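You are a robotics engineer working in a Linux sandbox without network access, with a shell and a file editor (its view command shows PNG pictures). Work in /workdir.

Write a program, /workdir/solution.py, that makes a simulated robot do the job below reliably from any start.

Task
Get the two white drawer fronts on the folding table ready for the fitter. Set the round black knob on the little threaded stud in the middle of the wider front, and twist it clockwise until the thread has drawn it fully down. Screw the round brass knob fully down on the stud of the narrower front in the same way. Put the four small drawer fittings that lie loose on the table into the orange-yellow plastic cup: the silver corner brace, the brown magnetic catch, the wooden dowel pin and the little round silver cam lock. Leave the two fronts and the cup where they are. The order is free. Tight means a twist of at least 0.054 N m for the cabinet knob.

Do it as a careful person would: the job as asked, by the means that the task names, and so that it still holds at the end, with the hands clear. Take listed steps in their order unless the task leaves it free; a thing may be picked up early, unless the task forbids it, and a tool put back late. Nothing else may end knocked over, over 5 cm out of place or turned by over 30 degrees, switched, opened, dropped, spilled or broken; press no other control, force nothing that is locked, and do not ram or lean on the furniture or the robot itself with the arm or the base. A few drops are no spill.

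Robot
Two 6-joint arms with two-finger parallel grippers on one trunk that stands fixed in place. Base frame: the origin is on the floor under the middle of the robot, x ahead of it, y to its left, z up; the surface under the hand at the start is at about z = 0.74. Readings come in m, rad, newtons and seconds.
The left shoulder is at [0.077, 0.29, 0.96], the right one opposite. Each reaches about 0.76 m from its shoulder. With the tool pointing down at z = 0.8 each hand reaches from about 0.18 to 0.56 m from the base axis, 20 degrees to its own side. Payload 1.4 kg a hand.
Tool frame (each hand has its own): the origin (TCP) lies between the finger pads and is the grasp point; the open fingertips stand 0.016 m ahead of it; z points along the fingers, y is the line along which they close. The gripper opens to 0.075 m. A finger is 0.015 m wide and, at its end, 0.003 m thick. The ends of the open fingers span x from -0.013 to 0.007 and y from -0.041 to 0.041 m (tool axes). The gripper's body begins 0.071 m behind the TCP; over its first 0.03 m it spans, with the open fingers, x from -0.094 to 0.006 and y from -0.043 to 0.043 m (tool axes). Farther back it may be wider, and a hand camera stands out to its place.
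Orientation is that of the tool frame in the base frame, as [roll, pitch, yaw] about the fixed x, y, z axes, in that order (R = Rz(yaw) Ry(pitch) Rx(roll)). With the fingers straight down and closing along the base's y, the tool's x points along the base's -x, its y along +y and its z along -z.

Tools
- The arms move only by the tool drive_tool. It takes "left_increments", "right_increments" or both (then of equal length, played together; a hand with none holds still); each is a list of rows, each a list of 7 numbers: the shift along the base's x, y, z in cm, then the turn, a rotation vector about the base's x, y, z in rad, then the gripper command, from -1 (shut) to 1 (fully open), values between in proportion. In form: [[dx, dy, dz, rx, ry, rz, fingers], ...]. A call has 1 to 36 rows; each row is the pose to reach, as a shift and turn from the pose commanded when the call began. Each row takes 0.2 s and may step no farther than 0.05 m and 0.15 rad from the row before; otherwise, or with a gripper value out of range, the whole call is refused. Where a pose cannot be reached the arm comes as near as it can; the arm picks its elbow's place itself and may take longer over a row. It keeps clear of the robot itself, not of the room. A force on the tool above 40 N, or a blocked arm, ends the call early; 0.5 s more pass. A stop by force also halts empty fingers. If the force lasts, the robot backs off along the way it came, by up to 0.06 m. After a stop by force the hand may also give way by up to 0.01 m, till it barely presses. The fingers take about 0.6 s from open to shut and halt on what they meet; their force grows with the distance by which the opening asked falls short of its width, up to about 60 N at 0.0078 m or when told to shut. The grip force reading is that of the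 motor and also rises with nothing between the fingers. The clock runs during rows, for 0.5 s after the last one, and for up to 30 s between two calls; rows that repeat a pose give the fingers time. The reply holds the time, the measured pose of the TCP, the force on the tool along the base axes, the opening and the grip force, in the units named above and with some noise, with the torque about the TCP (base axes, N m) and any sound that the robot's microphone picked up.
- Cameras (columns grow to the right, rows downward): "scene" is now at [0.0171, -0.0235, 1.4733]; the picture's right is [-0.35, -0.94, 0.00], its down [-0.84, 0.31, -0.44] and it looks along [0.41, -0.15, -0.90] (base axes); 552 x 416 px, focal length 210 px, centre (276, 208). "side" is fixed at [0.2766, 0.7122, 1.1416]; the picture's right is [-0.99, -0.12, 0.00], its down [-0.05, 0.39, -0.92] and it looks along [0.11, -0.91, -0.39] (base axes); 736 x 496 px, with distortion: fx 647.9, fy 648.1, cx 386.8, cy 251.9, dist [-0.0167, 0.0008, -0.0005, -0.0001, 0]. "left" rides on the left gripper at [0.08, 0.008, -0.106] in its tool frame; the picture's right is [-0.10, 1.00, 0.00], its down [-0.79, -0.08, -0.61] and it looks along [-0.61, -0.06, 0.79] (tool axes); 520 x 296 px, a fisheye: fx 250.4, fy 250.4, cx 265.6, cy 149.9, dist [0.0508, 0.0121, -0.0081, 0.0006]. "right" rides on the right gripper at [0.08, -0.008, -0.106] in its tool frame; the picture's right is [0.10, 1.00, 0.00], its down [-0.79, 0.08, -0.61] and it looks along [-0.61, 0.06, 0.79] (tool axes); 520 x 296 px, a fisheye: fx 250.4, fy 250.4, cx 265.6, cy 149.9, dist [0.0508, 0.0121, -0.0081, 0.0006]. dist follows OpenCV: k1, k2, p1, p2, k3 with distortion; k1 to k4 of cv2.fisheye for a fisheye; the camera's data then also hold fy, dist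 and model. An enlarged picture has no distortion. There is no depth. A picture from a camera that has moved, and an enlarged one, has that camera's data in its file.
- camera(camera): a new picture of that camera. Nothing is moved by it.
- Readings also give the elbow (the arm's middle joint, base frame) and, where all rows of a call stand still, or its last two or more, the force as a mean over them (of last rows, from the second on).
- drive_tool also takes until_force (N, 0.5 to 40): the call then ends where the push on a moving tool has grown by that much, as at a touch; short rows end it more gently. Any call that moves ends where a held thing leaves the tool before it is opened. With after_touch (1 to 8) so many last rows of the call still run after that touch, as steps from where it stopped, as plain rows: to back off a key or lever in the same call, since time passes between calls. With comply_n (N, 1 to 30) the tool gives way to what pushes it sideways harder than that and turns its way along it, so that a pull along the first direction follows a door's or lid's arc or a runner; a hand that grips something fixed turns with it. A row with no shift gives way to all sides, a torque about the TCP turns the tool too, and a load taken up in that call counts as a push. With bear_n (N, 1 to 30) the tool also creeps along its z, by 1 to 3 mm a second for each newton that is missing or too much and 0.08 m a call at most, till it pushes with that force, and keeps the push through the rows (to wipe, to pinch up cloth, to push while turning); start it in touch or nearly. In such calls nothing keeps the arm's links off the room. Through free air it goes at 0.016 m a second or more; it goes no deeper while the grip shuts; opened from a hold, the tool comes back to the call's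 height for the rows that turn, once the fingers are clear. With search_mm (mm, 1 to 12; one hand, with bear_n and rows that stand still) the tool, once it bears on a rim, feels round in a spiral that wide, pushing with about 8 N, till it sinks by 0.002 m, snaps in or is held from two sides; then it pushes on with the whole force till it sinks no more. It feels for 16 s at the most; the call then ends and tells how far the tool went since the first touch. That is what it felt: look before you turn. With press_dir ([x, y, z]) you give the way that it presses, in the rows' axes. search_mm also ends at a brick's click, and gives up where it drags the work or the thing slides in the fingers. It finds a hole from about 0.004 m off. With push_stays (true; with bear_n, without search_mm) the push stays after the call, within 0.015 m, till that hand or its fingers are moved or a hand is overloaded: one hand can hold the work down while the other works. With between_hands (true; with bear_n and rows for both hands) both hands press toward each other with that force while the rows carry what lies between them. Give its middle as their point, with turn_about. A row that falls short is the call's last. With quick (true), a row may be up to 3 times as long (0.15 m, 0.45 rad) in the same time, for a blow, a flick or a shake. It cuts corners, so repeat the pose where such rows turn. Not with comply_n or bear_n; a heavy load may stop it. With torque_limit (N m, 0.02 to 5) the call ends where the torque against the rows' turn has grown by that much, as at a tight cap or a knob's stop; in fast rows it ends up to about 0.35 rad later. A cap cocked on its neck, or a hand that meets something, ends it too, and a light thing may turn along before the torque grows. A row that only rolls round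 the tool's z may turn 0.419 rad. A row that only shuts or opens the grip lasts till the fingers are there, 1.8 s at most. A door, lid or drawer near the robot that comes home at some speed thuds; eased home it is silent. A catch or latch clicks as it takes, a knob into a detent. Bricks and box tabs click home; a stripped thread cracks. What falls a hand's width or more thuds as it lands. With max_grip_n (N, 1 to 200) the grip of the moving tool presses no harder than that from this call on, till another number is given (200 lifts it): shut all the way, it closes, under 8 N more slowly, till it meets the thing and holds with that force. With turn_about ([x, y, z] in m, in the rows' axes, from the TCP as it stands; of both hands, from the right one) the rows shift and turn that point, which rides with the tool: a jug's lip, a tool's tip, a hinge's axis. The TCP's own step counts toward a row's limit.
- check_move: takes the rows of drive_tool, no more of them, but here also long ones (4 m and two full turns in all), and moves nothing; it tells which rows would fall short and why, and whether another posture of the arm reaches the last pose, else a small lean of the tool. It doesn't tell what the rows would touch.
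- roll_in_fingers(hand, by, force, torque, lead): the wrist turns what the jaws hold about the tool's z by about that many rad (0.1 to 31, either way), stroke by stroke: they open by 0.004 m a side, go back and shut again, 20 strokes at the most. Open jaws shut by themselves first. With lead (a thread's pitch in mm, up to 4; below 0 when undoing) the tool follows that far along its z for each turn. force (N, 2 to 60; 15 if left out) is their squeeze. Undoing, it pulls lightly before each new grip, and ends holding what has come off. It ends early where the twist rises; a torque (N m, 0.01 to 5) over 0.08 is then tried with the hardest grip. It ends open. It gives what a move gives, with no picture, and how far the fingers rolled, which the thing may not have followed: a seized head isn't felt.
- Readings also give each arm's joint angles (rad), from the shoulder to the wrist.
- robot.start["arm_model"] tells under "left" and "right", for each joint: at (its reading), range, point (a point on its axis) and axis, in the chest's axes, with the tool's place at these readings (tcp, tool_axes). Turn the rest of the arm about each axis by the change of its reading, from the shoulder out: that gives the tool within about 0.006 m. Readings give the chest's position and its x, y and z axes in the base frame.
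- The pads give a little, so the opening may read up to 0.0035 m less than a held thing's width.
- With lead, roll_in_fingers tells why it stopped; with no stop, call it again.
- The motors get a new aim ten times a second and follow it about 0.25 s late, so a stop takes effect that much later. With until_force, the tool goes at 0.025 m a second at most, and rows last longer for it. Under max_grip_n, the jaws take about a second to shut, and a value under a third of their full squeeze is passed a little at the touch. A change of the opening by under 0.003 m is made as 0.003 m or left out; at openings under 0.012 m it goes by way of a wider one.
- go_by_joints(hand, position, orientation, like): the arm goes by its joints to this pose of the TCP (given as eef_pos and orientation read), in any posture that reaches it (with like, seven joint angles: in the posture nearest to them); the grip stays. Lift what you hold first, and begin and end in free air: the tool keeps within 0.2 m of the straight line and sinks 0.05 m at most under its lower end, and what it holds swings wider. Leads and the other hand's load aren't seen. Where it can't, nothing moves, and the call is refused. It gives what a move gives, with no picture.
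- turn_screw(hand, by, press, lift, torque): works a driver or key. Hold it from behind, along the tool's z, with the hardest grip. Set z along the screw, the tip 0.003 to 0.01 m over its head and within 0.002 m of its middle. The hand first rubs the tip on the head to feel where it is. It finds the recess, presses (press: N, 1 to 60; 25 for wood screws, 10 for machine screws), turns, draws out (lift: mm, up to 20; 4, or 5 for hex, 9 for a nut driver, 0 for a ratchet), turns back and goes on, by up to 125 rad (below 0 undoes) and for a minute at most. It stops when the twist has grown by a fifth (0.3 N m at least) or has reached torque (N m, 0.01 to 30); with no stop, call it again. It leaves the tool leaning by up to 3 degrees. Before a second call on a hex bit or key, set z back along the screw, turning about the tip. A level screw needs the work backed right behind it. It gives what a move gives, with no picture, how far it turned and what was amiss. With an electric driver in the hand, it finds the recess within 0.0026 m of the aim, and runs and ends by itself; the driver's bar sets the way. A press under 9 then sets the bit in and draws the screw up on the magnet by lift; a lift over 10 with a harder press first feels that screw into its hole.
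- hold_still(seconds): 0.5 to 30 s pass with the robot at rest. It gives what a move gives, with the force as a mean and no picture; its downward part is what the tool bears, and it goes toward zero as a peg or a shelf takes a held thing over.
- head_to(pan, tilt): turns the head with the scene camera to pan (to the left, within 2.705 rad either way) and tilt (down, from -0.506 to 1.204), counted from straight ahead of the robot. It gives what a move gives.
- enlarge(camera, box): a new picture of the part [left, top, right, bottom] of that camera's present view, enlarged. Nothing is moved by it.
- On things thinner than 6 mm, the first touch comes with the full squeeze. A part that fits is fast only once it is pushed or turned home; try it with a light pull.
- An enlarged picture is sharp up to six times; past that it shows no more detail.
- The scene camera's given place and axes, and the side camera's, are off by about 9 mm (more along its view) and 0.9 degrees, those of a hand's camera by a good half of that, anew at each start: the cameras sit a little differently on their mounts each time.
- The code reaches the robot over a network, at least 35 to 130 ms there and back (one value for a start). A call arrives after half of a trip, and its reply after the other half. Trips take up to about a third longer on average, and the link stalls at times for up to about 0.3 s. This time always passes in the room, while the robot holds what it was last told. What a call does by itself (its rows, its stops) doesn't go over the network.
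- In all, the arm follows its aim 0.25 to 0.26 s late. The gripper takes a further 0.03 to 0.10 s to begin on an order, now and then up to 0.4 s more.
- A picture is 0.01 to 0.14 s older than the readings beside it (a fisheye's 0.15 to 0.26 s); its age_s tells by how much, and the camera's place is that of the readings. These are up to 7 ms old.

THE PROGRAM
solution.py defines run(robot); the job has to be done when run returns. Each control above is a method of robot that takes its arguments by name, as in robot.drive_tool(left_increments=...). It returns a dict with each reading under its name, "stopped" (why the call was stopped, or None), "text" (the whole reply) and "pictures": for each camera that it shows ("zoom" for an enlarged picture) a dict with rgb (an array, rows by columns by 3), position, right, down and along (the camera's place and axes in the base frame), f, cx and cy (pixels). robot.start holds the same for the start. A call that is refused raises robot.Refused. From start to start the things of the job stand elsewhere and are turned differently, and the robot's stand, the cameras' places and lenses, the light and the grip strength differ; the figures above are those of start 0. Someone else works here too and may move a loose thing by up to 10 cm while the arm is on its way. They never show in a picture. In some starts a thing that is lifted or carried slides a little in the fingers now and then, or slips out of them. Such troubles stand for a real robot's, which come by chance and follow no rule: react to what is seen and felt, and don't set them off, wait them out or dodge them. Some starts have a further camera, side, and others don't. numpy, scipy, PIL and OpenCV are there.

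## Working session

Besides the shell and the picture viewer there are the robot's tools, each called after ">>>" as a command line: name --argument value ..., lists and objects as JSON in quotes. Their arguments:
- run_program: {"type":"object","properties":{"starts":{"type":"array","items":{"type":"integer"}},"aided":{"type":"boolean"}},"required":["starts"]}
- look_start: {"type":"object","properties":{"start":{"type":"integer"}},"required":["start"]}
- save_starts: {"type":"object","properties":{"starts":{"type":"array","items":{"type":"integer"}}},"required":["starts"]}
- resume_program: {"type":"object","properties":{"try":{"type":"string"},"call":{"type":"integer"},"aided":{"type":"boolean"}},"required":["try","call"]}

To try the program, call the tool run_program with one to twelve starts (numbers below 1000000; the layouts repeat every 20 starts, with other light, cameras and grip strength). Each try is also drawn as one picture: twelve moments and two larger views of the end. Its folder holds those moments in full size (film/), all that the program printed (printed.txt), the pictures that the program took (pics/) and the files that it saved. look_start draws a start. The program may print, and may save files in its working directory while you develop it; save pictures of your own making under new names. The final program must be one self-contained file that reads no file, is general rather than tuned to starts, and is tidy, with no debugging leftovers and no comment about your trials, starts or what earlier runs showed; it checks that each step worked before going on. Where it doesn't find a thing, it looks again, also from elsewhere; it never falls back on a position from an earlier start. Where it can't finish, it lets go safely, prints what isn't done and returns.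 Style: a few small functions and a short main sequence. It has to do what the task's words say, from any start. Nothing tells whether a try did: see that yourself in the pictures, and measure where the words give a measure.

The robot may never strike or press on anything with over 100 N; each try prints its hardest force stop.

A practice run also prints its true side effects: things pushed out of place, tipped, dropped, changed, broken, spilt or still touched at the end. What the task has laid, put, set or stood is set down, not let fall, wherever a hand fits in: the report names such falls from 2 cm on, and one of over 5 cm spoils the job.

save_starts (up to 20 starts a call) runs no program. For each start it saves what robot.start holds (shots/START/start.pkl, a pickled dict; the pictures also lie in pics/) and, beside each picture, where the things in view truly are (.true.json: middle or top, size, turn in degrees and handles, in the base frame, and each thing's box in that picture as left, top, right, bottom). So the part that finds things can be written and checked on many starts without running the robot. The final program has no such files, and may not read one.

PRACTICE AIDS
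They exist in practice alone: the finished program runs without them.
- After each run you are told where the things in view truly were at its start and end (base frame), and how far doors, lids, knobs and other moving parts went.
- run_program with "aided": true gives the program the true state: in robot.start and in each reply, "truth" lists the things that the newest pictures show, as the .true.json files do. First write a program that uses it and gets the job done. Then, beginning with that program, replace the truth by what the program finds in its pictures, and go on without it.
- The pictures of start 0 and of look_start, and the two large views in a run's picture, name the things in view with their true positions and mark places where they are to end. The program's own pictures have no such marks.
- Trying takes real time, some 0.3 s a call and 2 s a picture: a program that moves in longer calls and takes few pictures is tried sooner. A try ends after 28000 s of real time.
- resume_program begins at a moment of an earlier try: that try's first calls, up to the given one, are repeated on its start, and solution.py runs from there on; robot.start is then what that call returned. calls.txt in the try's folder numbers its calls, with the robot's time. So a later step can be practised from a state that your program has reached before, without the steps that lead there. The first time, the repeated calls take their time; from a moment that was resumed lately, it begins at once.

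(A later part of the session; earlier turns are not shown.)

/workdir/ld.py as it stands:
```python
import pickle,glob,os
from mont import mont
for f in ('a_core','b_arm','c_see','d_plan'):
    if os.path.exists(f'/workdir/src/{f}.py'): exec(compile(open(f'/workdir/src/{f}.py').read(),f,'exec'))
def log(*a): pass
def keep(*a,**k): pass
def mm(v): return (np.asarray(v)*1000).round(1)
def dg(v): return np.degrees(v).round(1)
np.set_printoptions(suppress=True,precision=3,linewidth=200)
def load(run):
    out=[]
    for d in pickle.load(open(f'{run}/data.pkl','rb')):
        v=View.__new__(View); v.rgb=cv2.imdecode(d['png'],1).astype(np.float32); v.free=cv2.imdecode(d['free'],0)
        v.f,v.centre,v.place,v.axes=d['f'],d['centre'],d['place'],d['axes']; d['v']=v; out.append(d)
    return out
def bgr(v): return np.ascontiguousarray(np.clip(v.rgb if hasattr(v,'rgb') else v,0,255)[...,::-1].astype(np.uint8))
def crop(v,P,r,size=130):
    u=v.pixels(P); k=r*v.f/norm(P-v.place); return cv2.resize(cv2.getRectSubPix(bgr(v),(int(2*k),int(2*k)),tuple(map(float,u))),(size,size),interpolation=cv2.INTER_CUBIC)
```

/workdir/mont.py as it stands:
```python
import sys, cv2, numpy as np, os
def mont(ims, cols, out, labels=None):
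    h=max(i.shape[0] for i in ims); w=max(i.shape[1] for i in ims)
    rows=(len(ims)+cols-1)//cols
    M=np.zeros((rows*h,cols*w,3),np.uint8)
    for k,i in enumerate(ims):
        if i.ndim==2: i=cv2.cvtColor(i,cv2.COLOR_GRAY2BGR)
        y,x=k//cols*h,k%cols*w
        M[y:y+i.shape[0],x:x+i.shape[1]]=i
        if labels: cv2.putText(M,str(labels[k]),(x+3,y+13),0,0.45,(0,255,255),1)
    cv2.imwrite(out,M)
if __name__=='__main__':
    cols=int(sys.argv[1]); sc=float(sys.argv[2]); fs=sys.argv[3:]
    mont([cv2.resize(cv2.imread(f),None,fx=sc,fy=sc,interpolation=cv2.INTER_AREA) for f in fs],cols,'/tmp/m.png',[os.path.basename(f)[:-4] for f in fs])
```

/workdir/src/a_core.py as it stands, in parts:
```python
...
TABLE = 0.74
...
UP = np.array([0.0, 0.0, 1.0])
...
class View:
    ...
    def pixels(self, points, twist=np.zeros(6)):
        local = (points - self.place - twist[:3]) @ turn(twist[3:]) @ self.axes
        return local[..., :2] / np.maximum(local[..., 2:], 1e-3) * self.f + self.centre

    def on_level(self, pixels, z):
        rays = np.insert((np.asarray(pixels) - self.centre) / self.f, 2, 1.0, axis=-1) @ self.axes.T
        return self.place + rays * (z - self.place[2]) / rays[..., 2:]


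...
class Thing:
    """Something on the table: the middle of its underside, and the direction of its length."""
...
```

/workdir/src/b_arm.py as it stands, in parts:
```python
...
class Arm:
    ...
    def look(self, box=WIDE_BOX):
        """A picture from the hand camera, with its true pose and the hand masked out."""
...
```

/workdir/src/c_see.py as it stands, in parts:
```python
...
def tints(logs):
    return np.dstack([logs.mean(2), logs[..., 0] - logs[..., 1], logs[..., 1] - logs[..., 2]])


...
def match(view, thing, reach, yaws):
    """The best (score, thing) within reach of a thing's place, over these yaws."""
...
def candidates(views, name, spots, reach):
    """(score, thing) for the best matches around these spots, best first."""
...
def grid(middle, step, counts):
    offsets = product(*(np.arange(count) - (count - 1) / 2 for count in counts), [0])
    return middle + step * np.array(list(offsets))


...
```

View /workdir/runs/008_start0/film.png

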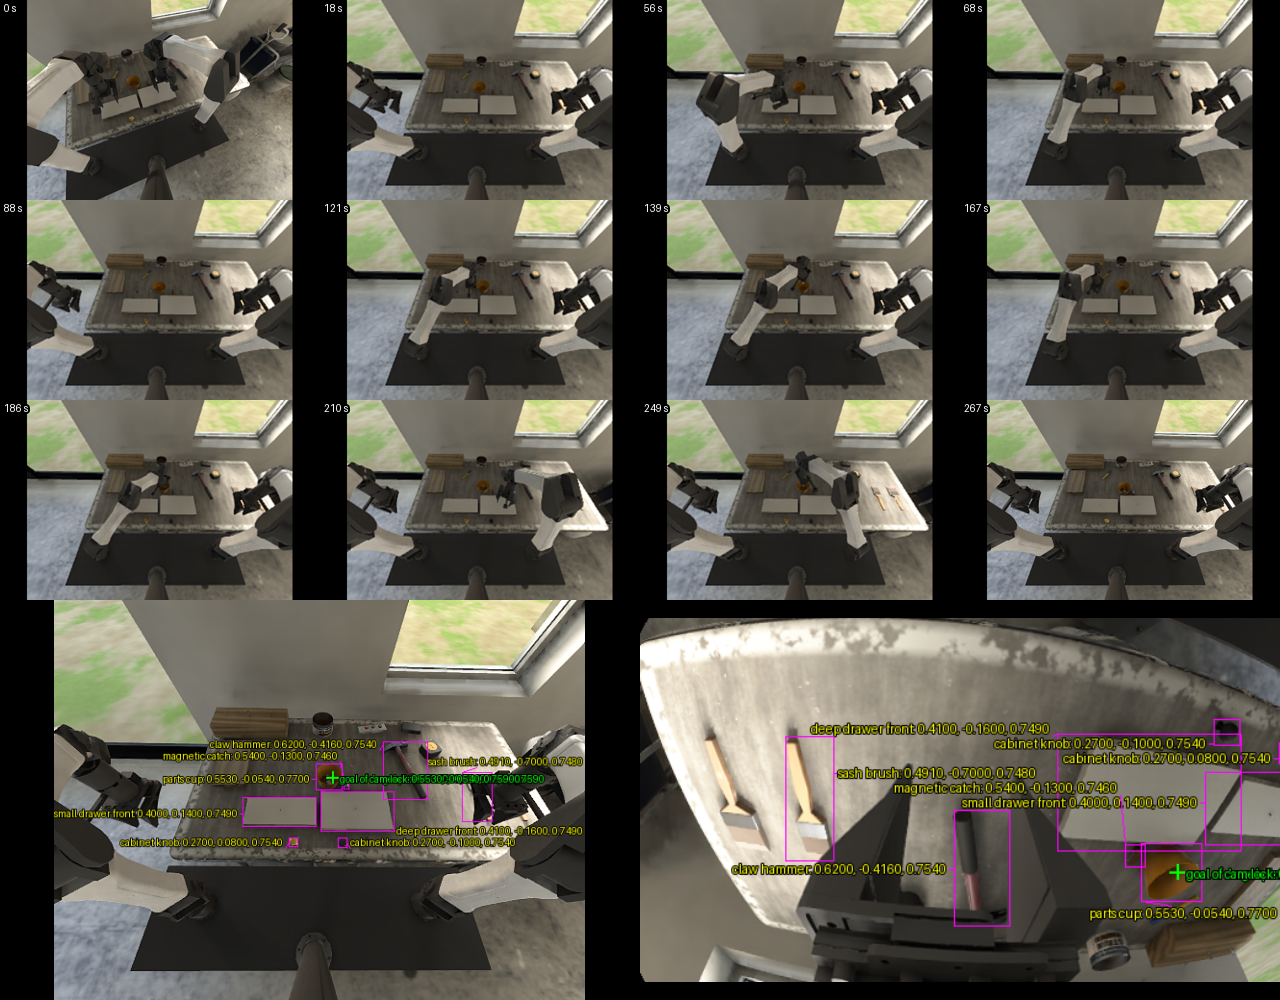

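```bash
cd /workdir; sed -n '/== black knob/,$p' runs/008_start4/dev.txt | cut -c1-190 | grep -v "   spot" | head -150
```

```text
== black knob 89 670
  swings [ 1.8 -1.8]
   round black knob [ 2.   0.9 -3.6] [ 1.  -1.7] 0.83
   round black knob [-0.3 -0.1  0.5] [ 1.  -1.7] 0.9
   learn [ 0.4 -0.  -1.7] [ 0.6 -0.1  0.1] rest [ 0.8  1.  -0.6] [ 0.2 -0.   0.1]
  stud [ 464.3 -255.9  759. ] # 120 [('deep d', [0.46, -0.26, 0.749], 90.0, 0, 0.74), ('cabine', [0.46, -0.261, 0.809], 82.0, 1, 0.794)]
   round black knob [-1.7 -0.2  2.2] [-0.2 -2.3] 0.85
  in hand [-1.4  0.2 27.8] [2.3 0.2] tcp [ 465.2 -256.6  820.6]
  over # 126 [('deep d', [0.46, -0.26, 0.749], 90.0, 0, 0.74), ('cabine', [0.462, -0.261, 0.79], 82.0, 2, 0.774)]
  down 1.0 -1.2 # 127 t 257.2 tcp [ 464.9 -256.1  793.6] z [ 0.3 -2. ] j6 -1.499 F [-2.1  1.7  1.9] T [-0.07 -0.04 -0.02] w 0.0306 21.0
  down 4.0 -1.3 # 128 t 258.5 tcp [ 464.6 -255.6  793.5] z [ 0.3 -2.3] j6 -1.496 F [-0.5  0.4  3.6] T [0.06 0.07 0.  ] w 0.0306 21.0
  on # 129 [('deep d', [0.46, -0.261, 0.749], 90.0, 0, 0.74), ('cabine', [0.46, -0.261, 0.782], 82.0, 0, 0.767)]
  pressed # 131 [('deep d', [0.46, -0.261, 0.749], 90.0, 0, 0.74), ('cabine', [0.46, -0.261, 0.782], 81.0, 0, 0.767)]
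  pressed # 131 t 259.7 tcp [ 465.  -256.2  793.3] z [ 0.4 -2.4] j6 -1.492 F [0.6 0.6 5.5] T [0.05 0.14 0.03] w 0.0306 20.5
  turned # 134 [('deep d', [0.46, -0.261, 0.749], 90.0, 0, 0.74), ('cabine', [0.46, -0.261, 0.78], -91.0, 0, 0.765)]
  turned # 134 t 270.0 tcp [ 465.1 -256.2  791.4] z [-0.8  2.8] j6 1.251 F [ 5.5 -1.4  2.3] T [0.01 0.09 0.09] w 0.0306 20.8
  eased # 135 t 271.2 tcp [ 464.6 -255.9  791.8] z [-0.9  2.8] j6 1.258 F [ 4.3 -0.3 -1.5] T [ 0.06 -0.09  0.07] w 0.0306 21.4
  pulled # 137 [('deep d', [0.46, -0.261, 0.749], 90.0, 0, 0.74), ('cabine', [0.46, -0.261, 0.78], -91.0, 0, 0.765)]
  pulled # 137 t 272.2 tcp [ 464.3 -256.6  792.3] z [-1.   2.8] j6 1.258 F [ 2.1  0.  -3. ] T [ 0.1  -0.08  0.05] w 0.0306 21.0
   learn [0.6 1.8 0.2] [0.  0.  0.1] rest [0.6 1.7 0.1] [0.  0.  0.1]
   round black knob [ 0.5 -1.4  1.8] [1.7 0.8] 0.91
  gap 5.0 foot [ 464.  -254.8  763.8] front [ 464.7 -256.3  739.8] 90.4 # 145 [('deep d', [0.46, -0.261, 0.749], 90.0, 0, 0.74), ('cabine', [0.46, -0.261, 0.78], -91.0, 0, 0.765)]
  regrip # 151 t 299.5 tcp [ 464.4 -255.2  792.9] z [-0.2  0.2] j6 -1.611 F [0.4 0.2 1.8] T [-0.02  0.06 -0.06] w 0.0306 21.0
    tw 0.40 # 152 t 303.4 tcp [ 464.4 -255.2  792.7] z [-0.3  0.1] j6 -1.215 F [-4.8 -0.8  0.5] T [ 0.   -0.14  0.09] w 0.0306 20.9
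    tw 0.39 # 153 t 306.1 tcp [ 464.2 -255.4  792.8] z [-0.3  0.3] j6 -0.841 F [-8.5 -1.3  1.2] T [-0.04 -0.23  0.03] w 0.0306 20.6
    tw 0.40 # 154 t 308.8 tcp [ 464.8 -255.4  792.4] z [-0.   0.3] j6 -0.475 F [-4.1 -0.2 -0.1] T [ 0.03 -0.05  0.09] w 0.0306 20.7
    tw 0.40 # 155 t 311.4 tcp [ 465.3 -255.9  792.5] z [0.1 0.3] j6 -0.11 F [2.1 0.9 2.2] T [ 0.04 -0.04  0.07] w 0.0306 21.1
    tw 0.40 # 156 t 314.1 tcp [ 465.2 -256.4  792.4] z [0.2 0.3] j6 0.248 F [3.9 1.4 0.2] T [-0.07  0.04  0.06] w 0.0306 21.1
    tw 0.39 # 157 t 316.8 tcp [ 465.2 -257.   792.1] z [0.4 0.3] j6 0.606 F [ 5.2  1.6 -0.3] T [-0.04  0.02  0.07] w 0.0306 21.0
    tw 0.40 # 158 t 319.4 tcp [ 464.7 -257.1  791.7] z [1. 0.] j6 0.977 F [ 5.   1.5 -0.1] T [-0.07  0.11  0.06] w 0.0306 20.7
    tw 0.41 # 159 t 322.1 tcp [ 464.2 -257.3  791.4] z [ 1. -0.] j6 1.365 F [ 4.9  1.  -1.9] T [-0.07  0.1   0.09] w 0.0306 20.2
    tw 0.39 # 160 t 325.6 tcp [ 463.8 -255.9  790.8] z [1. 0.] j6 1.756 F [ 4.8 -0.4 -2.2] T [ 0.03 -0.11  0.05] w 0.0306 20.9
   learn [ 0.6 -0.  -0.5] [ 0.1  0.2 -0. ] rest [ 0.6  0.  -0.4] [ 0.   0.2 -0. ]
   round black knob [ 0.   0.1 -0.5] [1.6 0.7] 0.88
  gap 2.5 foot [ 464.  -254.9  761.6] front [ 464.6 -256.5  740. ] 90.4 # 168 [('deep d', [0.46, -0.261, 0.749], 90.0, 0, 0.74), ('cabine', [0.46, -0.261, 0.778], 63.0, 0, 0.763)]
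  regrip # 174 t 354.7 tcp [ 463.2 -254.8  789.3] z [-0.2  0.1] j6 -1.614 F [-2.2 -0.6  1.3] T [-0.07 -0.07  0.  ] w 0.0302 26.7
    tw 0.40 # 175 t 359.4 tcp [ 462.8 -254.1  789.4] z [-0.1  0.2] j6 -1.218 F [-4.3 -1.1 -1. ] T [-0.03  0.02  0.09] w 0.0302 26.3
    tw 0.40 # 176 t 362.0 tcp [ 463.7 -254.3  789.1] z [-0.2  0.1] j6 -0.834 F [-4.6 -0.5  0. ] T [-0.07 -0.07  0.04] w 0.0302 26.3
    tw 0.39 # 177 t 366.7 tcp [ 463.8 -254.6  788.8] z [-0.2  0.2] j6 -0.469 F [-6.  -0.2  0.5] T [-0.14 -0.08  0.11] w 0.0302 26.0
    tw 0.40 # 178 t 369.4 tcp [ 464.  -255.1  788.8] z [0.2 0.2] j6 -0.106 F [-5.9  0.3  0.3] T [ 0.01 -0.06  0.07] w 0.0302 27.0
    tw 0.40 # 179 t 372.0 tcp [ 465.  -254.3  788.6] z [ 0.4 -0. ] j6 0.255 F [ 5.9 -0.2  1. ] T [0.11 0.   0.09] w 0.0302 26.7
    tw 0.40 # 180 t 374.6 tcp [ 464.8 -254.8  788.7] z [ 0.1 -0. ] j6 0.616 F [ 4.   0.4 -0.1] T [ 0.12 -0.06  0.07] w 0.0302 27.3
    tw 0.40 # 181 t 377.7 tcp [ 464.6 -255.4  788.4] z [ 0.6 -0.3] j6 0.986 F [4.7 0.2 0.3] T [-0.15  0.26  0.04] w 0.0302 27.1
    tw 0.40 # 182 t 380.4 tcp [ 464.4 -255.4  787.8] z [ 0.3 -0.5] j6 1.367 F [4.9 0.3 0. ] T [ 0.   -0.04  0.08] w 0.0302 26.2
    tw 0.40 # 183 t 384.2 tcp [ 463.8 -255.2  787.5] z [ 0.3 -0.5] j6 1.766 F [4.9 0.3 0.5] T [-0.04  0.21  0.09] w 0.0302 26.4
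   learn [ 1.4 -1.6 -0.2] [ 0.   0.3 -0. ] rest [ 1.4 -1.5 -0.2] [ 0.   0.3 -0. ]
   round black knob [-0.7  1.7 -2.9] [1.6 0.7] 0.89
  gap 0.1 foot [ 463.4 -253.   759.1] front [ 463.9 -254.8  740. ] 90.5 # 191 [('deep d', [0.459, -0.259, 0.749], 90.0, 0, 0.74), ('cabine', [0.459, -0.259, 0.775], -143.0, 0, 0.761)]
  regrip # 197 t 413.8 tcp [ 463.3 -252.7  786.8] z [-0.4 -0. ] j6 -1.606 F [0.2 0.3 1.9] T [-0.05  0.08 -0.03] w 0.0306 21.9
    tw 0.40 # 198 t 416.8 tcp [ 463.5 -252.6  786.7] z [-0.4  0.2] j6 -1.213 F [-2.5 -0.4  0.8] T [-0.11 -0.02  0.08] w 0.0306 21.9
    tw 0.40 # 199 t 419.5 tcp [ 463.9 -252.8  786.6] z [-0.3  0. ] j6 -0.833 F [-4.1 -1.   0.2] T [ 0.   -0.06  0.07] w 0.0306 21.9
    tw 0.40 # 200 t 422.5 tcp [ 464.2 -253.7  786.5] z [-0.2  0.1] j6 -0.463 F [-5.4 -0.4  0.4] T [-0.01 -0.02  0.09] w 0.0306 21.8
    tw 0.39 # 201 t 425.2 tcp [ 464.6 -253.8  786.3] z [-0.1  0.4] j6 -0.108 F [-1.5 -0.4  0.4] T [0.02 0.   0.04] w 0.0306 22.0
    tw 0.40 # 202 t 428.2 tcp [ 465.  -254.5  786.3] z [-0.   0.6] j6 0.248 F [ 4.7  1.5 -0.9] T [-0.08  0.07  0.11] w 0.0306 22.1
   # 203 drive_tool STOP stopped in row 10 (right hand): the torque grew by the amount asked; the commanded pose is now the measured on
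    tw 0.38 # 203 t 432.3 tcp [ 464.6 -254.9  785.7] z [0.4 0.6] j6 0.59 F [-0.3  0.4 -0.6] T [ 0.02 -0.01 -0.03] w 0.0306 21.1
  stopped # 205 [('deep d', [0.459, -0.259, 0.749], 90.0, 0, 0.74), ('cabine', [0.459, -0.259, 0.774], 82.0, 0, 0.759)]
== brass knob 206 1502
   learn [-13.5  -2.5  -0.7] [-1.4 -0.2  5. ] rest [-0.1 -0.  -0. ] [-0.  -0.   0.1]
mount left [ 1.8 -1.8  0.6]
   learn [ 5.  -0.3 -0. ] [-0.2 -0.3 -0.2] rest [0. 0. 0.] [-0. -0. -0.]
   learn [-1.3  4.5 -2.5] [-0.4 -0.1  0.3] rest [-0.9  1.4 -1. ] [-0.1 -0.2  0.2]
   learn [-4.5 -3.1  1.7] [ 0.6 -0.2 -0. ] rest [-2.7 -2.   1.2] [ 0.3  0.1 -0.1]
   learn [ 0.1 -2.3  2.1] [0.2 0.3 0.1] rest [ 0.3 -1.9  2. ] [0.2 0.3 0.1]
  swings [ 1.8 -1.8]
   round brass knob [-0.   0.1 -0.1] [-2.  -0.4] 0.76
   round brass knob [ 0.2 -0.2 -0.5] [-1.9 -0.5] 0.68
   learn [ 2.8 -1.4 -0.4] [ 0.2  0.5 -0.1] rest [ 2.5 -0.9 -0.2] [ 0.1  0.3 -0.1]
  stud [448.6  46.9 759. ] # 243 [('small ', [0.45, 0.04, 0.749], 90.0, 0, 0.74), ('cabine', [0.449, 0.041, 0.809], 115.0, 1, 0.795)]
   round brass knob [-2.3 -0.1  3.2] [ 0.  -2.5] 0.84
  in hand [-1.5  0.8 26.8] [ 2.5 -0. ] tcp [448.3  47.4 820.1]
  over # 249 [('small ', [0.45, 0.04, 0.749], 90.0, 0, 0.74), ('cabine', [0.449, 0.039, 0.788], 115.0, 2, 0.772)]
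  down 1.0 -1.1 # 250 t 508.5 tcp [448.3  45.5 792.7] z [-1.2 -2.2] j6 1.52 F [1.1 0.3 1.3] T [0.1  0.1  0.02] w 0.0306 21.3
  down 4.0 -1.2 # 251 t 509.8 tcp [448.3  45.4 792.6] z [-1.3 -2.7] j6 1.517 F [ 3.  -2.1  2.5] T [ 0.15  0.08 -0.01] w 0.0306 21.6
  on # 252 [('small ', [0.449, 0.04, 0.749], 90.0, 0, 0.74), ('cabine', [0.449, 0.04, 0.782], 114.0, 0, 0.767)]
  pressed # 254 [('small ', [0.449, 0.04, 0.749], 90.0, 0, 0.74), ('cabine', [0.449, 0.04, 0.782], 114.0, 0, 0.767)]
  pressed # 254 t 511.0 tcp [448.4  45.5 792.5] z [-1.3 -2.7] j6 1.517 F [ 1.1 -1.2  3.9] T [0.16 0.08 0.05] w 0.0306 21.4
  turned # 257 [('small ', [0.449, 0.04, 0.749], 90.0, 0, 0.74), ('cabine', [0.449, 0.04, 0.78], -58.0, 0, 0.765)]
  turned # 257 t 521.3 tcp [450.1  44.4 790.8] z [1.8 1.9] j6 -1.276 F [ 8.6 -6.   2.4] T [-0.04  0.18  0.  ] w 0.0306 21.3
  eased # 258 t 522.5 tcp [450.7  45.8 791. ] z [1.7 2. ] j6 -1.278 F [ 2.6 -1.4 -1.6] T [0.03 0.   0.06] w 0.0306 21.1
  pulled # 260 [('small ', [0.449, 0.04, 0.749], 90.0, 0, 0.74), ('cabine', [0.449, 0.04, 0.78], -58.0, 0, 0.765)]
  pulled # 260 t 523.5 tcp [450.3  46.2 791.2] z [1.5 2.1] j6 -1.278 F [-0.3  0.3 -3. ] T [ 0.   -0.09  0.03] w 0.0306 22.0
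   learn [ 2.7 -0.9 -0.5] [ 0.  -0.5  0. ] rest [ 2.6 -0.8 -0.5] [ 0.  -0.4  0. ]
   round brass knob [-0.5 -1.   1.5] [ 1.9 -0.3] 0.88
  gap 4.3 foot [448.5  47.7 763.5] front [447.2  46.3 740.2] 90.6 # 270 [('small ', [0.449, 0.04, 0.749], 90.0, 0, 0.74), ('cabine', [0.449, 0.04, 0.78], -58.0, 0, 0.765)]
  regrip # 276 t 555.2 tcp [449.3  48.5 792.5] z [-0.1 -0. ] j6 1.625 F [-1.4  0.4  1. ] T [ 0.02 -0.01  0.02] w 0.0306 21.7
    tw 0.40 # 277 t 558.6 tcp [449.2  47.  792.4] z [-0.3  0.1] j6 1.234 F [-6.4  2.1  0.2] T [-0.08  0.01  0.07] w 0.0306 21.0
    tw 0.40 # 278 t 561.3 tcp [449.8  46.7 792.3] z [0.2 0. ] j6 0.848 F [-5.   2.9  0. ] T [0.03 0.04 0.04] w 0.0306 21.6
    tw 0.40 # 279 t 564.0 tcp [450.4  46.3 792.5] z [-0.1 -0.1] j6 0.476 F [-5.7  4.6  1.1] T [-0.1  -0.04  0.05] w 0.0306 21.5
    tw 0.40 # 280 t 566.6 tcp [450.9  45.4 792.2] z [-0.  -0.5] j6 0.106 F [-1.2  1.2  0.9] T [0.13 0.06 0.09] w 0.0306 20.8
    tw 0.40 # 281 t 569.2 tcp [450.6  44.3 792.5] z [ 0.2 -0.7] j6 -0.258 F [ 7.1 -4.1 -0.7] T [0.01 0.13 0.06] w 0.0306 21.5
    tw 0.40 # 282 t 571.9 tcp [449.8  43.4 792.1] z [ 0.1 -0.8] j6 -0.627 F [ 6.7 -3.6 -0.8] T [-0.06  0.02  0.07] w 0.0306 21.1
    tw 0.40 # 283 t 574.5 tcp [448.8  42.8 791.5] z [ 0.2 -0.9] j6 -0.997 F [ 6.6 -3.7 -0.6] T [-0.06  0.07  0.05] w 0.0306 20.9
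    tw 0.40 # 284 t 577.2 tcp [447.5  43.2 790.8] z [ 0.  -0.6] j6 -1.379 F [ 0.1 -0.2 -0.7] T [ 0.01 -0.07  0.02] w 0.0306 20.9
    tw 0.40 # 285 t 579.8 tcp [444.7  44.9 790.2] z [ 0.2 -0.6] j6 -1.78 F [-1.2  1.  -2.6] T [-0.12 -0.16  0.  ] w 0.0306 21.0
   learn [ 2.1 -0.   0.1] [-0.1 -0.1  0.2] rest [ 2. -0.  0.] [-0.  -0.1  0.2]
   round brass knob [ 0.2  0.4 -0.9] [1.8 0. ] 0.88
  gap 1.9 foot [445.6  49.5 761.1] front [444.9  46.4 740.2] 90.0 # 294 [('small ', [0.446, 0.042, 0.749], 89.0, 0, 0.74), ('cabine', [0.446, 0.042, 0.778], 96.0, 0, 0.763)]
  regrip # 300 t 611.5 tcp [446.2  49.6 790.5] z [-0.1 -0.5] j6 1.628 F [0.5 0.4 1.7] T [ 0.01 -0.08  0.02] w 0.0306 21.5
    tw 0.39 # 301 t 615.4 tcp [445.8  48.6 790.5] z [-0.3 -0.3] j6 1.239 F [-4.7  3.5  0.3] T [-0.14 -0.15  0.  ] w 0.0306 21.5
    tw 0.40 # 302 t 618.4 tcp [446.5  48.5 790.2] z [-0.2 -0.6] j6 0.852 F [-4.8  3.3  0.3] T [0.02 0.04 0.06] w 0.0306 21.1
    tw 0.40 # 303 t 621.1 tcp [447.1  47.8 790.4] z [ 0.2 -0.6] j6 0.485 F [-3.7  3.4  0.7] T [-0.06  0.04  0.06] w 0.0306 21.6
    tw 0.40 # 304 t 625.0 tcp [446.8  46.8 790.6] z [ 0.5 -0.8] j6 0.113 F [-6.1  5.1 -0.2] T [-0.06  0.02  0.1 ] w 0.0306 21.7
    tw 0.40 # 305 t 627.6 tcp [446.7  45.9 790.5] z [ 0.4 -0.9] j6 -0.251 F [ 1.6  0.  -1.4] T [-0.11  0.05  0.04] w 0.0306 21.6
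    tw 0.40 # 306 t 630.2 tcp [446.2  45.  789.9] z [ 0.4 -1.2] j6 -0.616 F [ 5.3 -3.2  0.7] T [-0.05  0.05  0.06] w 0.0306 21.4
    tw 0.41 # 307 t 632.9 tcp [444.1  44.4 789.3] z [ 0.5 -1. ] j6 -0.995 F [ 4.3 -2.2 -0.8] T [-0.1  -0.09  0.04] w 0.0306 21.8
    tw 0.39 # 308 t 635.5 tcp [443.1  44.6 788.7] z [ 0.6 -0.8] j6 -1.37 F [ 4.4 -3.2 -0.5] T [-0.12 -0.15  0.04] w 0.0306 20.7
    tw 0.40 # 309 t 638.6 tcp [441.5  46.6 788.1] z [ 0.8 -0.8] j6 -1.77 F [ 3.7 -3.4 -0.8] T [-0.2  -0.17  0.04] w 0.0306 20.7
   learn [ 3.  -0.   0.1] [-0.  -0.2  0.1] rest [ 2.8 -0.   0.1] [-0.  -0.2  0.1]
   round brass knob [ 0.8  1.7 -3.3] [1.8 0. ] 0.84
  gap -0.4 foot [441.9  51.  758.7] front [441.3  46.4 740.1] 89.6 # 318 [('small ', [0.442, 0.044, 0.749], 89.0, 0, 0.74), ('cabine', [0.442, 0.044, 0.775], -110.0, 0, 0.761)]
  regrip # 324 t 670.5 tcp [441.9  52.1 785.9] z [-0.4 -0.1] j6 1.627 F [-4.3  1.5  0.7] T [ 0.   -0.1   0.02] w 0.0306 26.5
    tw 0.39 # 325 t 674.8 tcp [442.3  51.5 785.9] z [-0.3 -0. ] j6 1.243 F [-1.2  1.1  0.8] T [0.03 0.12 0.07] w 0.0306 26.2
    tw 0.40 # 326 t 677.4 tcp [443.1  51.7 785.9] z [-0.3  0.1] j6 0.857 F [-5.   2.8 -0.2] T [0.02 0.1  0.02] w 0.0306 26.0
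    tw 0.40 # 327 t 680.1 tcp [443.5  51.1 786.1] z [0.2 0.2] j6 0.483 F [-4.7  3.5  1. ] T [-0.12 -0.01  0.07] w 0.0306 26.2
    tw 0.40 # 328 t 682.8 tcp [444.   49.8 786. ] z [0.5 0.1] j6 0.119 F [-6.7  3.8  0.5] T [-0.17  0.05  0.08] w 0.0306 26.7
    tw 0.40 # 329 t 685.8 tcp [443.6  48.5 785.9] z [ 0.6 -0.2] j6 -0.248 F [ 5.6 -3.2 -0.6] T [-0.04  0.12  0.08] w 0.0306 26.8
    tw 0.39 # 330 t 690.5 tcp [443.3  47.5 785.7] z [ 0.8 -0.8] j6 -0.607 F [ 5.8 -3.3 -0.8] T [-0.05  0.19  0.16] w 0.0306 26.9
    tw 0.39 # 331 t 695.1 tcp [440.9  48.4 785.1] z [ 1.  -0.4] j6 -0.967 F [ 5.5 -3.8  0.5] T [0.06 0.07 0.21] w 0.0306 26.6
    tw 0.40 # 332 t 699.0 tcp [442.   49.7 784.5] z [ 0.8 -0.4] j6 -1.351 F [ 6.4 -4.4 -1.5] T [-0.02 -0.09  0.24] w 0.0302 25.6
    tw 0.40 # 333 t 702.5 tcp [441.3  50.4 783.5] z [ 0.7 -0.7] j6 -1.752 F [ 3.3 -2.4 -1. ] T [ 0.02 -0.09  0.23] w 0.0306 25.8
TROUBLE brass knob the front's edges are not where they were 341
fronts [(0.85, array([ 0.4631, -0.232 ,  0.74  ]), np.float64(90.0)), (0.79, array([0.4443, 0.0692, 0.74  ]), np.float64(36.0))]
  found cup 0.71 [ 612.7 -103.8] 0.0
```

```bash
cd /workdir
tail -n 28 runs/008_start16/dev.txt | cut -c1-170; cat > t_v.py <<'E'
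from ld import *
ims=[]
D=load('runs/008_start11'); ims+=[bgr(d['v']) for d in D if d['tag']=='cam lock']
D=load('runs/008_start0'); ims+=[bgr(d['v']) for d in D if d['tag']=='cup'][-1:]+[bgr(d['v']) for d in D if d['tag']=='dowel'][-1:]
D=load('runs/008_start16'); print([d['tag'] for d in D][-14:]); ims+=[bgr(d['v']) for d in D if d['tag'] in('brass knob',)][-1:]
ims+=[bgr(d['v']) for d in D if d['tag'] in('tile',)][2:3]
mont(ims,3,'/tmp/m.png')
D=load('runs/008_start4')
for d in D[-8:]: print(d['tag'],[(t['name'],t['centre'],t['yaw']) for t in d['truth'] if 'knob' in t['name'] or 'small' in t['name']])
E
python3 t_v.py
```

```text
   learn [ 1.  -0.6  0.4] [-0.2 -0.1  0.1] rest [ 0.9 -0.7  0.3] [-0.1 -0.1  0.1]
   spot black knob [(0.9, array([ 0. , -1.3]), np.float64(0.0))]
   round black knob [-1.1  1.9 -3. ] [1.7 0.5] 0.9
  gap 0.4 foot [ 348.  -262.8  759. ] front [ 348.6 -263.7  739.5] 88.7 # 206 [('deep d', [0.356, -0.257, 0.749], 89.0, 0, 0.74), ('cabine', [0.356, -0.257, 0.775], -152.
  regrip # 209 t 431.5 tcp [ 347.5 -261.9  787.2] z [-0.1  0.4] j6 -1.728 F [-1.   0.9  1.6] T [-0.05  0.03 -0.02] w 0.0308 21.2
    tw 0.39 # 210 t 436.2 tcp [ 347.5 -261.9  787.8] z [-0.3  0.5] j6 -1.34 F [-4.3 -1.5  1.1] T [-0.03 -0.2   0.06] w 0.0308 20.7
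    tw 0.40 # 211 t 438.8 tcp [ 348.  -262.2  787.8] z [-0.1  0.3] j6 -0.969 F [-3.9 -0.6  1.3] T [ 0.08 -0.2   0.06] w 0.0308 21.3
    tw 0.41 # 212 t 441.4 tcp [ 348.2 -263.   787.9] z [-0.2  0.1] j6 -0.602 F [-3.1 -0.8  0.9] T [-0.04 -0.01  0.1 ] w 0.0308 20.9
    tw 0.39 # 213 t 444.1 tcp [ 348.4 -263.3  787.4] z [0.1 0.2] j6 -0.253 F [-2.3  0.5 -0.6] T [0.03 0.13 0.08] w 0.0308 20.9
    tw 0.40 # 214 t 446.7 tcp [ 348.4 -263.8  786.8] z [ 0.4 -0.1] j6 0.099 F [0.  0.  0.2] T [0.03 0.09 0.11] w 0.0308 21.1
    tw 0.39 # 215 t 451.8 tcp [ 348.6 -264.9  786.3] z [ 0.4 -0.4] j6 0.449 F [ 3.7  0.3 -1.9] T [0.04 0.06 0.15] w 0.0308 20.8
   # 216 drive_tool STOP stopped in row 3 (right hand): the torque grew by the amount asked; the commanded pose is now the measured one
    tw 0.05 # 216 t 453.0 tcp [ 348.1 -264.1  786. ] z [ 0.7 -0.4] j6 0.497 F [-1.4 -1.3 -0.3] T [-0.01  0.06  0.01] w 0.0308 20.9
  stopped # 218 [('deep d', [0.355, -0.255, 0.749], 87.0, 0, 0.74), ('cabine', [0.355, -0.255, 0.774], 70.0, 0, 0.759)]
== brass knob 219 1567
  swings [ 1.8 -1.8]
   spot brass knob [(0.83, array([-1.5, -2.4]), np.float64(0.0))]
   spot brass knob [(0.79, array([ 1.7, -0.1]), np.float64(0.0))]
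   round brass knob [ 0.3 -1.  -2.1] [-1.9 -0.2] 0.74
   spot brass knob [(0.79, array([0.3, 0.8]), np.float64(0.0))]
   round brass knob [-0.1  0.1 -0.1] [-2.2 -0.4] 0.77
   learn [-0.2 -1.8 -0.7] [ 0.7  0.4 -0.1] rest [-0.6 -0.7 -0.5] [ 0.3  0.1 -0.1]
  stud [341.8  33.1 759. ] # 251 [('small ', [0.35, 0.04, 0.749], 90.0, 0, 0.74), ('cabine', [0.352, 0.042, 0.81], 118.0, 1, 0.795)]
   spot stud [(0.64, array([ 0.6, -1. ]), np.float64(0.0))]
   spot brass knob [(0.24, array([1.8, 3.1]), np.float64(0.0))]
TROUBLE brass knob the brass knob is not where it was 251
fronts [(0.73, array([ 0.3429, -0.256 ,  0.74  ]), np.float64(86.0)), (0.92, array([0.3375, 0.0258, 0.74  ]), np.float64(90.0))]
  found cup 0.77 [ 500.7 -119.7] 0.0
['onstud', 'calib', 'onstud', 'calib', 'onstud', 'brass knob', 'brass knob', 'calib', 'stud', 'wide', 'tile', 'tile', 'tile', 'tile']
calib [('small drawer front', [0.442, 0.044, 0.749], 89.0), ('cabinet knob', [0.442, 0.044, 0.775], -110.0), ('cabinet knob', [0.459, -0.259, 0.774], 82.0)]
onstud [('small drawer front', [0.442, 0.044, 0.749], 89.0), ('cabinet knob', [0.442, 0.044, 0.775], -110.0), ('cabinet knob', [0.459, -0.259, 0.774], 82.0)]
calib [('small drawer front', [0.442, 0.048, 0.749], 35.0), ('cabinet knob', [0.442, 0.048, 0.774], 60.0), ('cabinet knob', [0.459, -0.259, 0.774], 82.0)]
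wide [('small drawer front', [0.442, 0.048, 0.749], 35.0), ('cabinet knob', [0.459, -0.259, 0.774], 82.0)]
tile [('small drawer front', [0.442, 0.048, 0.749], 35.0), ('cabinet knob', [0.459, -0.259, 0.774], 82.0)]
tile [('small drawer front', [0.442, 0.048, 0.749], 35.0), ('cabinet knob', [0.459, -0.259, 0.774], 82.0)]
tile [('small drawer front', [0.442, 0.048, 0.749], 35.0), ('cabinet knob', [0.459, -0.259, 0.774], 82.0)]
tile [('small drawer front', [0.442, 0.048, 0.749], 35.0), ('cabinet knob', [0.459, -0.259, 0.774], 82.0)]
```

View /tmp/m.png

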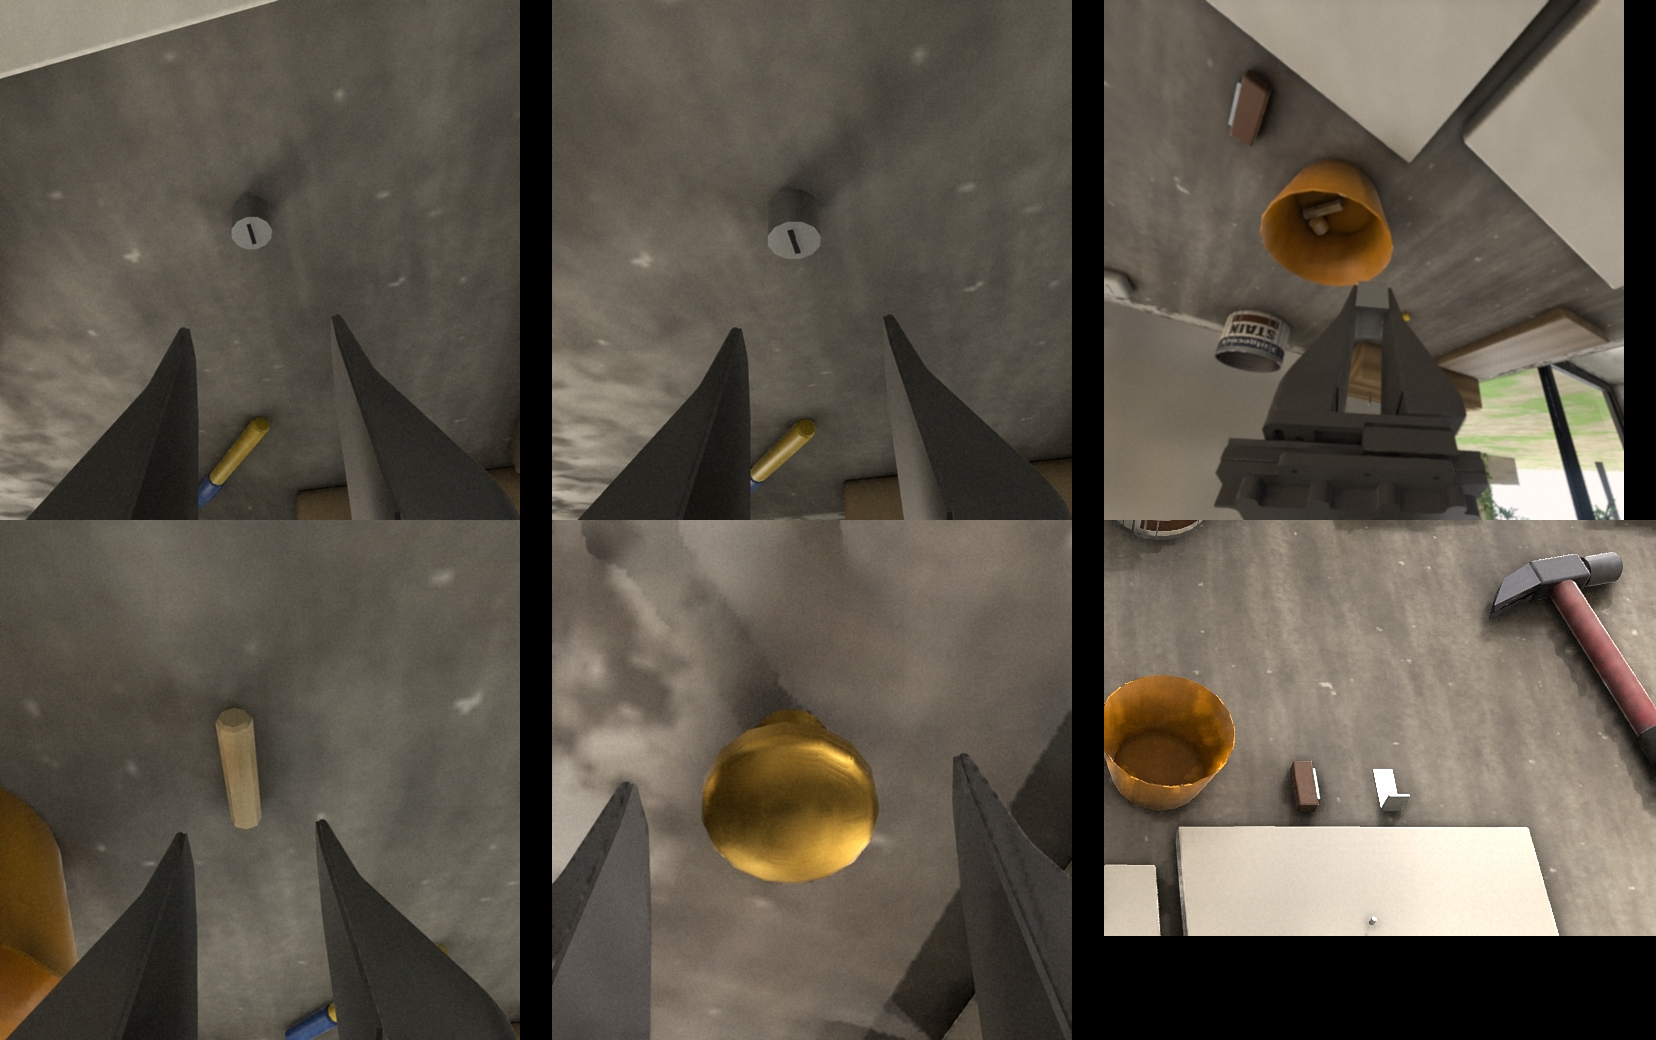

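```bash
cd /workdir; cat > t_v.py <<'E'
from ld import *
def tint_at(v,P,r=2):
    usual = np.median(tints(np.log(v.rgb[::8, ::8] + 10))[v.free[::8, ::8] > 0], 0)
    u=v.pixels(P).round().astype(int)
    return np.median(tints(np.log(v.rgb[u[1]-r:u[1]+r+1,u[0]-r:u[0]+r+1]+10)).reshape(-1,3),0)-usual
D=load('runs/008_start11'); v=[d['v'] for d in D if d['tag']=='cam lock'][1]
P=v.on_level(np.array([242,241.]),TABLE+.012); P[2]=TABLE; print(P,tint_at(v,P+0.007*UP))
yaws=np.radians(np.arange(0,180,12))
for off in ([0,0],[.005,0],[.01,0],[0.015,0.015],[-.015,0.01]):
    s,t=match(v,Thing('cam lock',P+[*off,0]),0.02,yaws); print(off,round(s,2),mm(t.place-P))
print([(round(s,2),mm(t.place-P)) for s,t in candidates([v],'cam lock',grid(P,0.03,(3,3)),0.02)])
for run in sorted(glob.glob('runs/008*')):
    D=load(run); vs=[d['v'] for d in D if d['tag']=='tile'][:4]
    C=np.array(D[0]['known']['magnetic catch']['centre'],float); C[2]=TABLE
    c=candidates(vs,'catch',grid(C,0.03,(3,3)),0.02)
    print(run,[(round(s,2),mm(t.place-C)) for s,t in c[:2]],[tint_at(v,c[0][1].place+0.008*UP) for v in vs if (abs(v.pixels(C)/[552,416]-.5)<.5).all()] if c else None)
E
python3 t_v.py
```

```text
[0.612 0.225 0.74 ] [ 0.171 -0.048 -0.051]
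[0, 0] 0.46 [ 1.1 -0.   0. ]
[0.005, 0] 0.52 [-0.  -0.3  0. ]
[0.01, 0] 0.74 [ 0.1 -0.3  0. ]
[0.015, 0.015] 0.79 [ 0.1 -0.4  0. ]
[-0.015, 0.01] 0.32 [ 2.4 -0.6  0. ]
[(0.47, array([ 1. , -0.2,  0. ])), (0.47, array([ 1.2, -0.2,  0. ]))]
runs/008_start0 [] None
runs/008_start11 [(0.63, array([-1.7, -3.9,  0. ])), (0.63, array([-1.3, -4.2,  0. ]))] [array([-0.322,  0.211,  0.132], dtype=float32)]
runs/008_start16 [(0.32, array([-3.8, -2.2,  0. ])), (0.31, array([-4.2, -2.3,  0. ]))] [array([-0.712,  0.185,  0.102], dtype=float32)]
runs/008_start4 [(0.33, array([ 6.2, 10.9,  0. ])), (0.33, array([ 6.3, 10.8,  0. ]))] [array([-0.11 ,  0.15 ,  0.056], dtype=float32)]
```

```bash
cd /workdir; cat > t_v.py <<'E'
from ld import *
D=load('runs/008_start11')
for d in D:
    if d['tag'] in('cam lock','dowel'):
        m=d['meta']; print(d['tag'],m['n'],m['q'],'tcp',mm(m['pose'][0]),dg(m['pose'][1][:,2]),'cam',mm(d['place']),'raw',mm(m['raw'][0]),m['raw'][1][:,2],m['F'])
E
python3 t_v.py; sed -n 44,56p runs/008_start11/calls.txt; ls runs/008_start11/pics | tail -12; for f in $(ls runs/008_start11/pics/*.json | tail -2); do cat $f | tr -d ' \n' | cut -c1-600; echo; done
```

```text
dowel 24 [0.262 1.11  0.    0.757 0.789 1.689 0.246] tcp [623.4 157.8 824.5] [ 24.1   0.1 -52. ] cam [507.4 165.1 889.3] raw [504.5 164.1 886.3] [ 0.914 -0.054 -0.401] [-11.2   3.9  -0.4]
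dowel 26 [0.264 1.248 0.    0.632 0.766 1.691 0.257] tcp [639.1 151.6 788.8] [ 24.7  -0.1 -51.7] cam [522.1 158.7 852.2] raw [519.1 157.7 849.2] [ 0.919 -0.048 -0.392] [-10.5   2.4  -0.2]
cam lock 47 [0.126 1.176 0.    0.607 0.949 1.578 0.003] tcp [625.2 226.1 825.6] [ 19.1  -2.6 -54. ] cam [517.  248.5 900.8] raw [512.8 249.5 896.8] [ 0.86  -0.16  -0.484] [-15.6   2.4  -1.3]
cam lock 49 [0.129 1.147 0.    0.874 0.639 1.583 0.012] tcp [633.1 224.6 777.1] [ 23.   -2.8 -52.4] cam [520.5 245.8 843.9] raw [517.4 246.5 840.6] [ 0.896 -0.156 -0.416] [14.4 -1.6 -2.1]
44 93.7 s drive_tool
45 95.1 s drive_tool
46 97.5 s drive_tool
47 97.6 s enlarge
48 100.3 s drive_tool
49 100.4 s enlarge
50 102.7 s drive_tool
51 104.9 s drive_tool
52 107.0 s drive_tool
53 109.6 s drive_tool
54 110.6 s drive_tool
55 111.7 s drive_tool
56 114.7 s drive_tool
030_zoom.json
030_zoom.png
033_zoom.json
033_zoom.png
047_zoom.json
047_zoom.png
052_zoom.json
052_zoom.png
059_zoom.json
059_zoom.png
062_zoom.json
062_zoom.png
{"position":[0.5128,0.2495,0.8968],"right":[0.2061,0.9776,0.044],"down":[0.4663,-0.1375,0.8738],"along":[0.8603,-0.1596,-0.4843],"f":499.4,"cx":258.7,"cy":383.6,"age_s":0.184}

{"position":[0.5174,0.2465,0.8406],"right":[0.1947,0.9796,0.051],"down":[0.3995,-0.1267,0.908],"along":[0.8958,-0.1564,-0.416],"f":499.4,"cx":258.7,"cy":383.6,"age_s":0.17}
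```

```bash
cd /workdir
cat > t_v.py <<'E'
from ld import *
D=load('runs/008_start4'); d=[d for d in D if d['tag']=='calib'][4]; v=d['v']; tcp,A=d['meta']['pose']; w=d['meta']['w']
# rectified picture on the plane x=0.006 of the tool
ys=np.arange(-0.08,0.08,0.00025); zs=np.arange(0.025,-0.1,-0.00025)
P=np.stack(np.broadcast_arrays(0.006,ys[None],zs[:,None]),-1)
u=v.pixels(tcp+P@A.T).astype(np.float32); im=cv2.remap(bgr(v),u[...,0],u[...,1],cv2.INTER_LINEAR)
im=np.clip(255*(im/255.)**.55,0,255).astype(np.uint8)
for y in np.arange(-0.07,0.08,0.01): cv2.line(im,(int((y+.08)*4000),0),(int((y+.08)*4000),500),(0,255,0) if abs(y)>1e-6 else (0,0,255),1)
for z in np.arange(0.016,-0.1,-0.01): cv2.line(im,(0,int((.025-z)*4000)),(640,int((.025-z)*4000)),(255,0,0),1)
print(w)
ims=[im]
D6=load('runs/006_start3'); ims.append(bgr([d for d in D6 if d['tag']=='catch'][0]['v']))
ks=[d for d in D if d['tag']=='stud']; ims+=[bgr(d['v']) for d in ks]
mont(ims,2,'/tmp/m.png')
print([ (r,[d['tag'] for d in load(r) if d['tag']=='side']) for r in glob.glob('runs/006*')])
E
python3 t_v.py
```

```text
0.0749
[('runs/006_start11', ['side']), ('runs/006_start9', ['side']), ('runs/006_start16', ['side']), ('runs/006_start3', ['side']), ('runs/006_start1', ['side']), ('runs/006_start4', ['side'])]
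```

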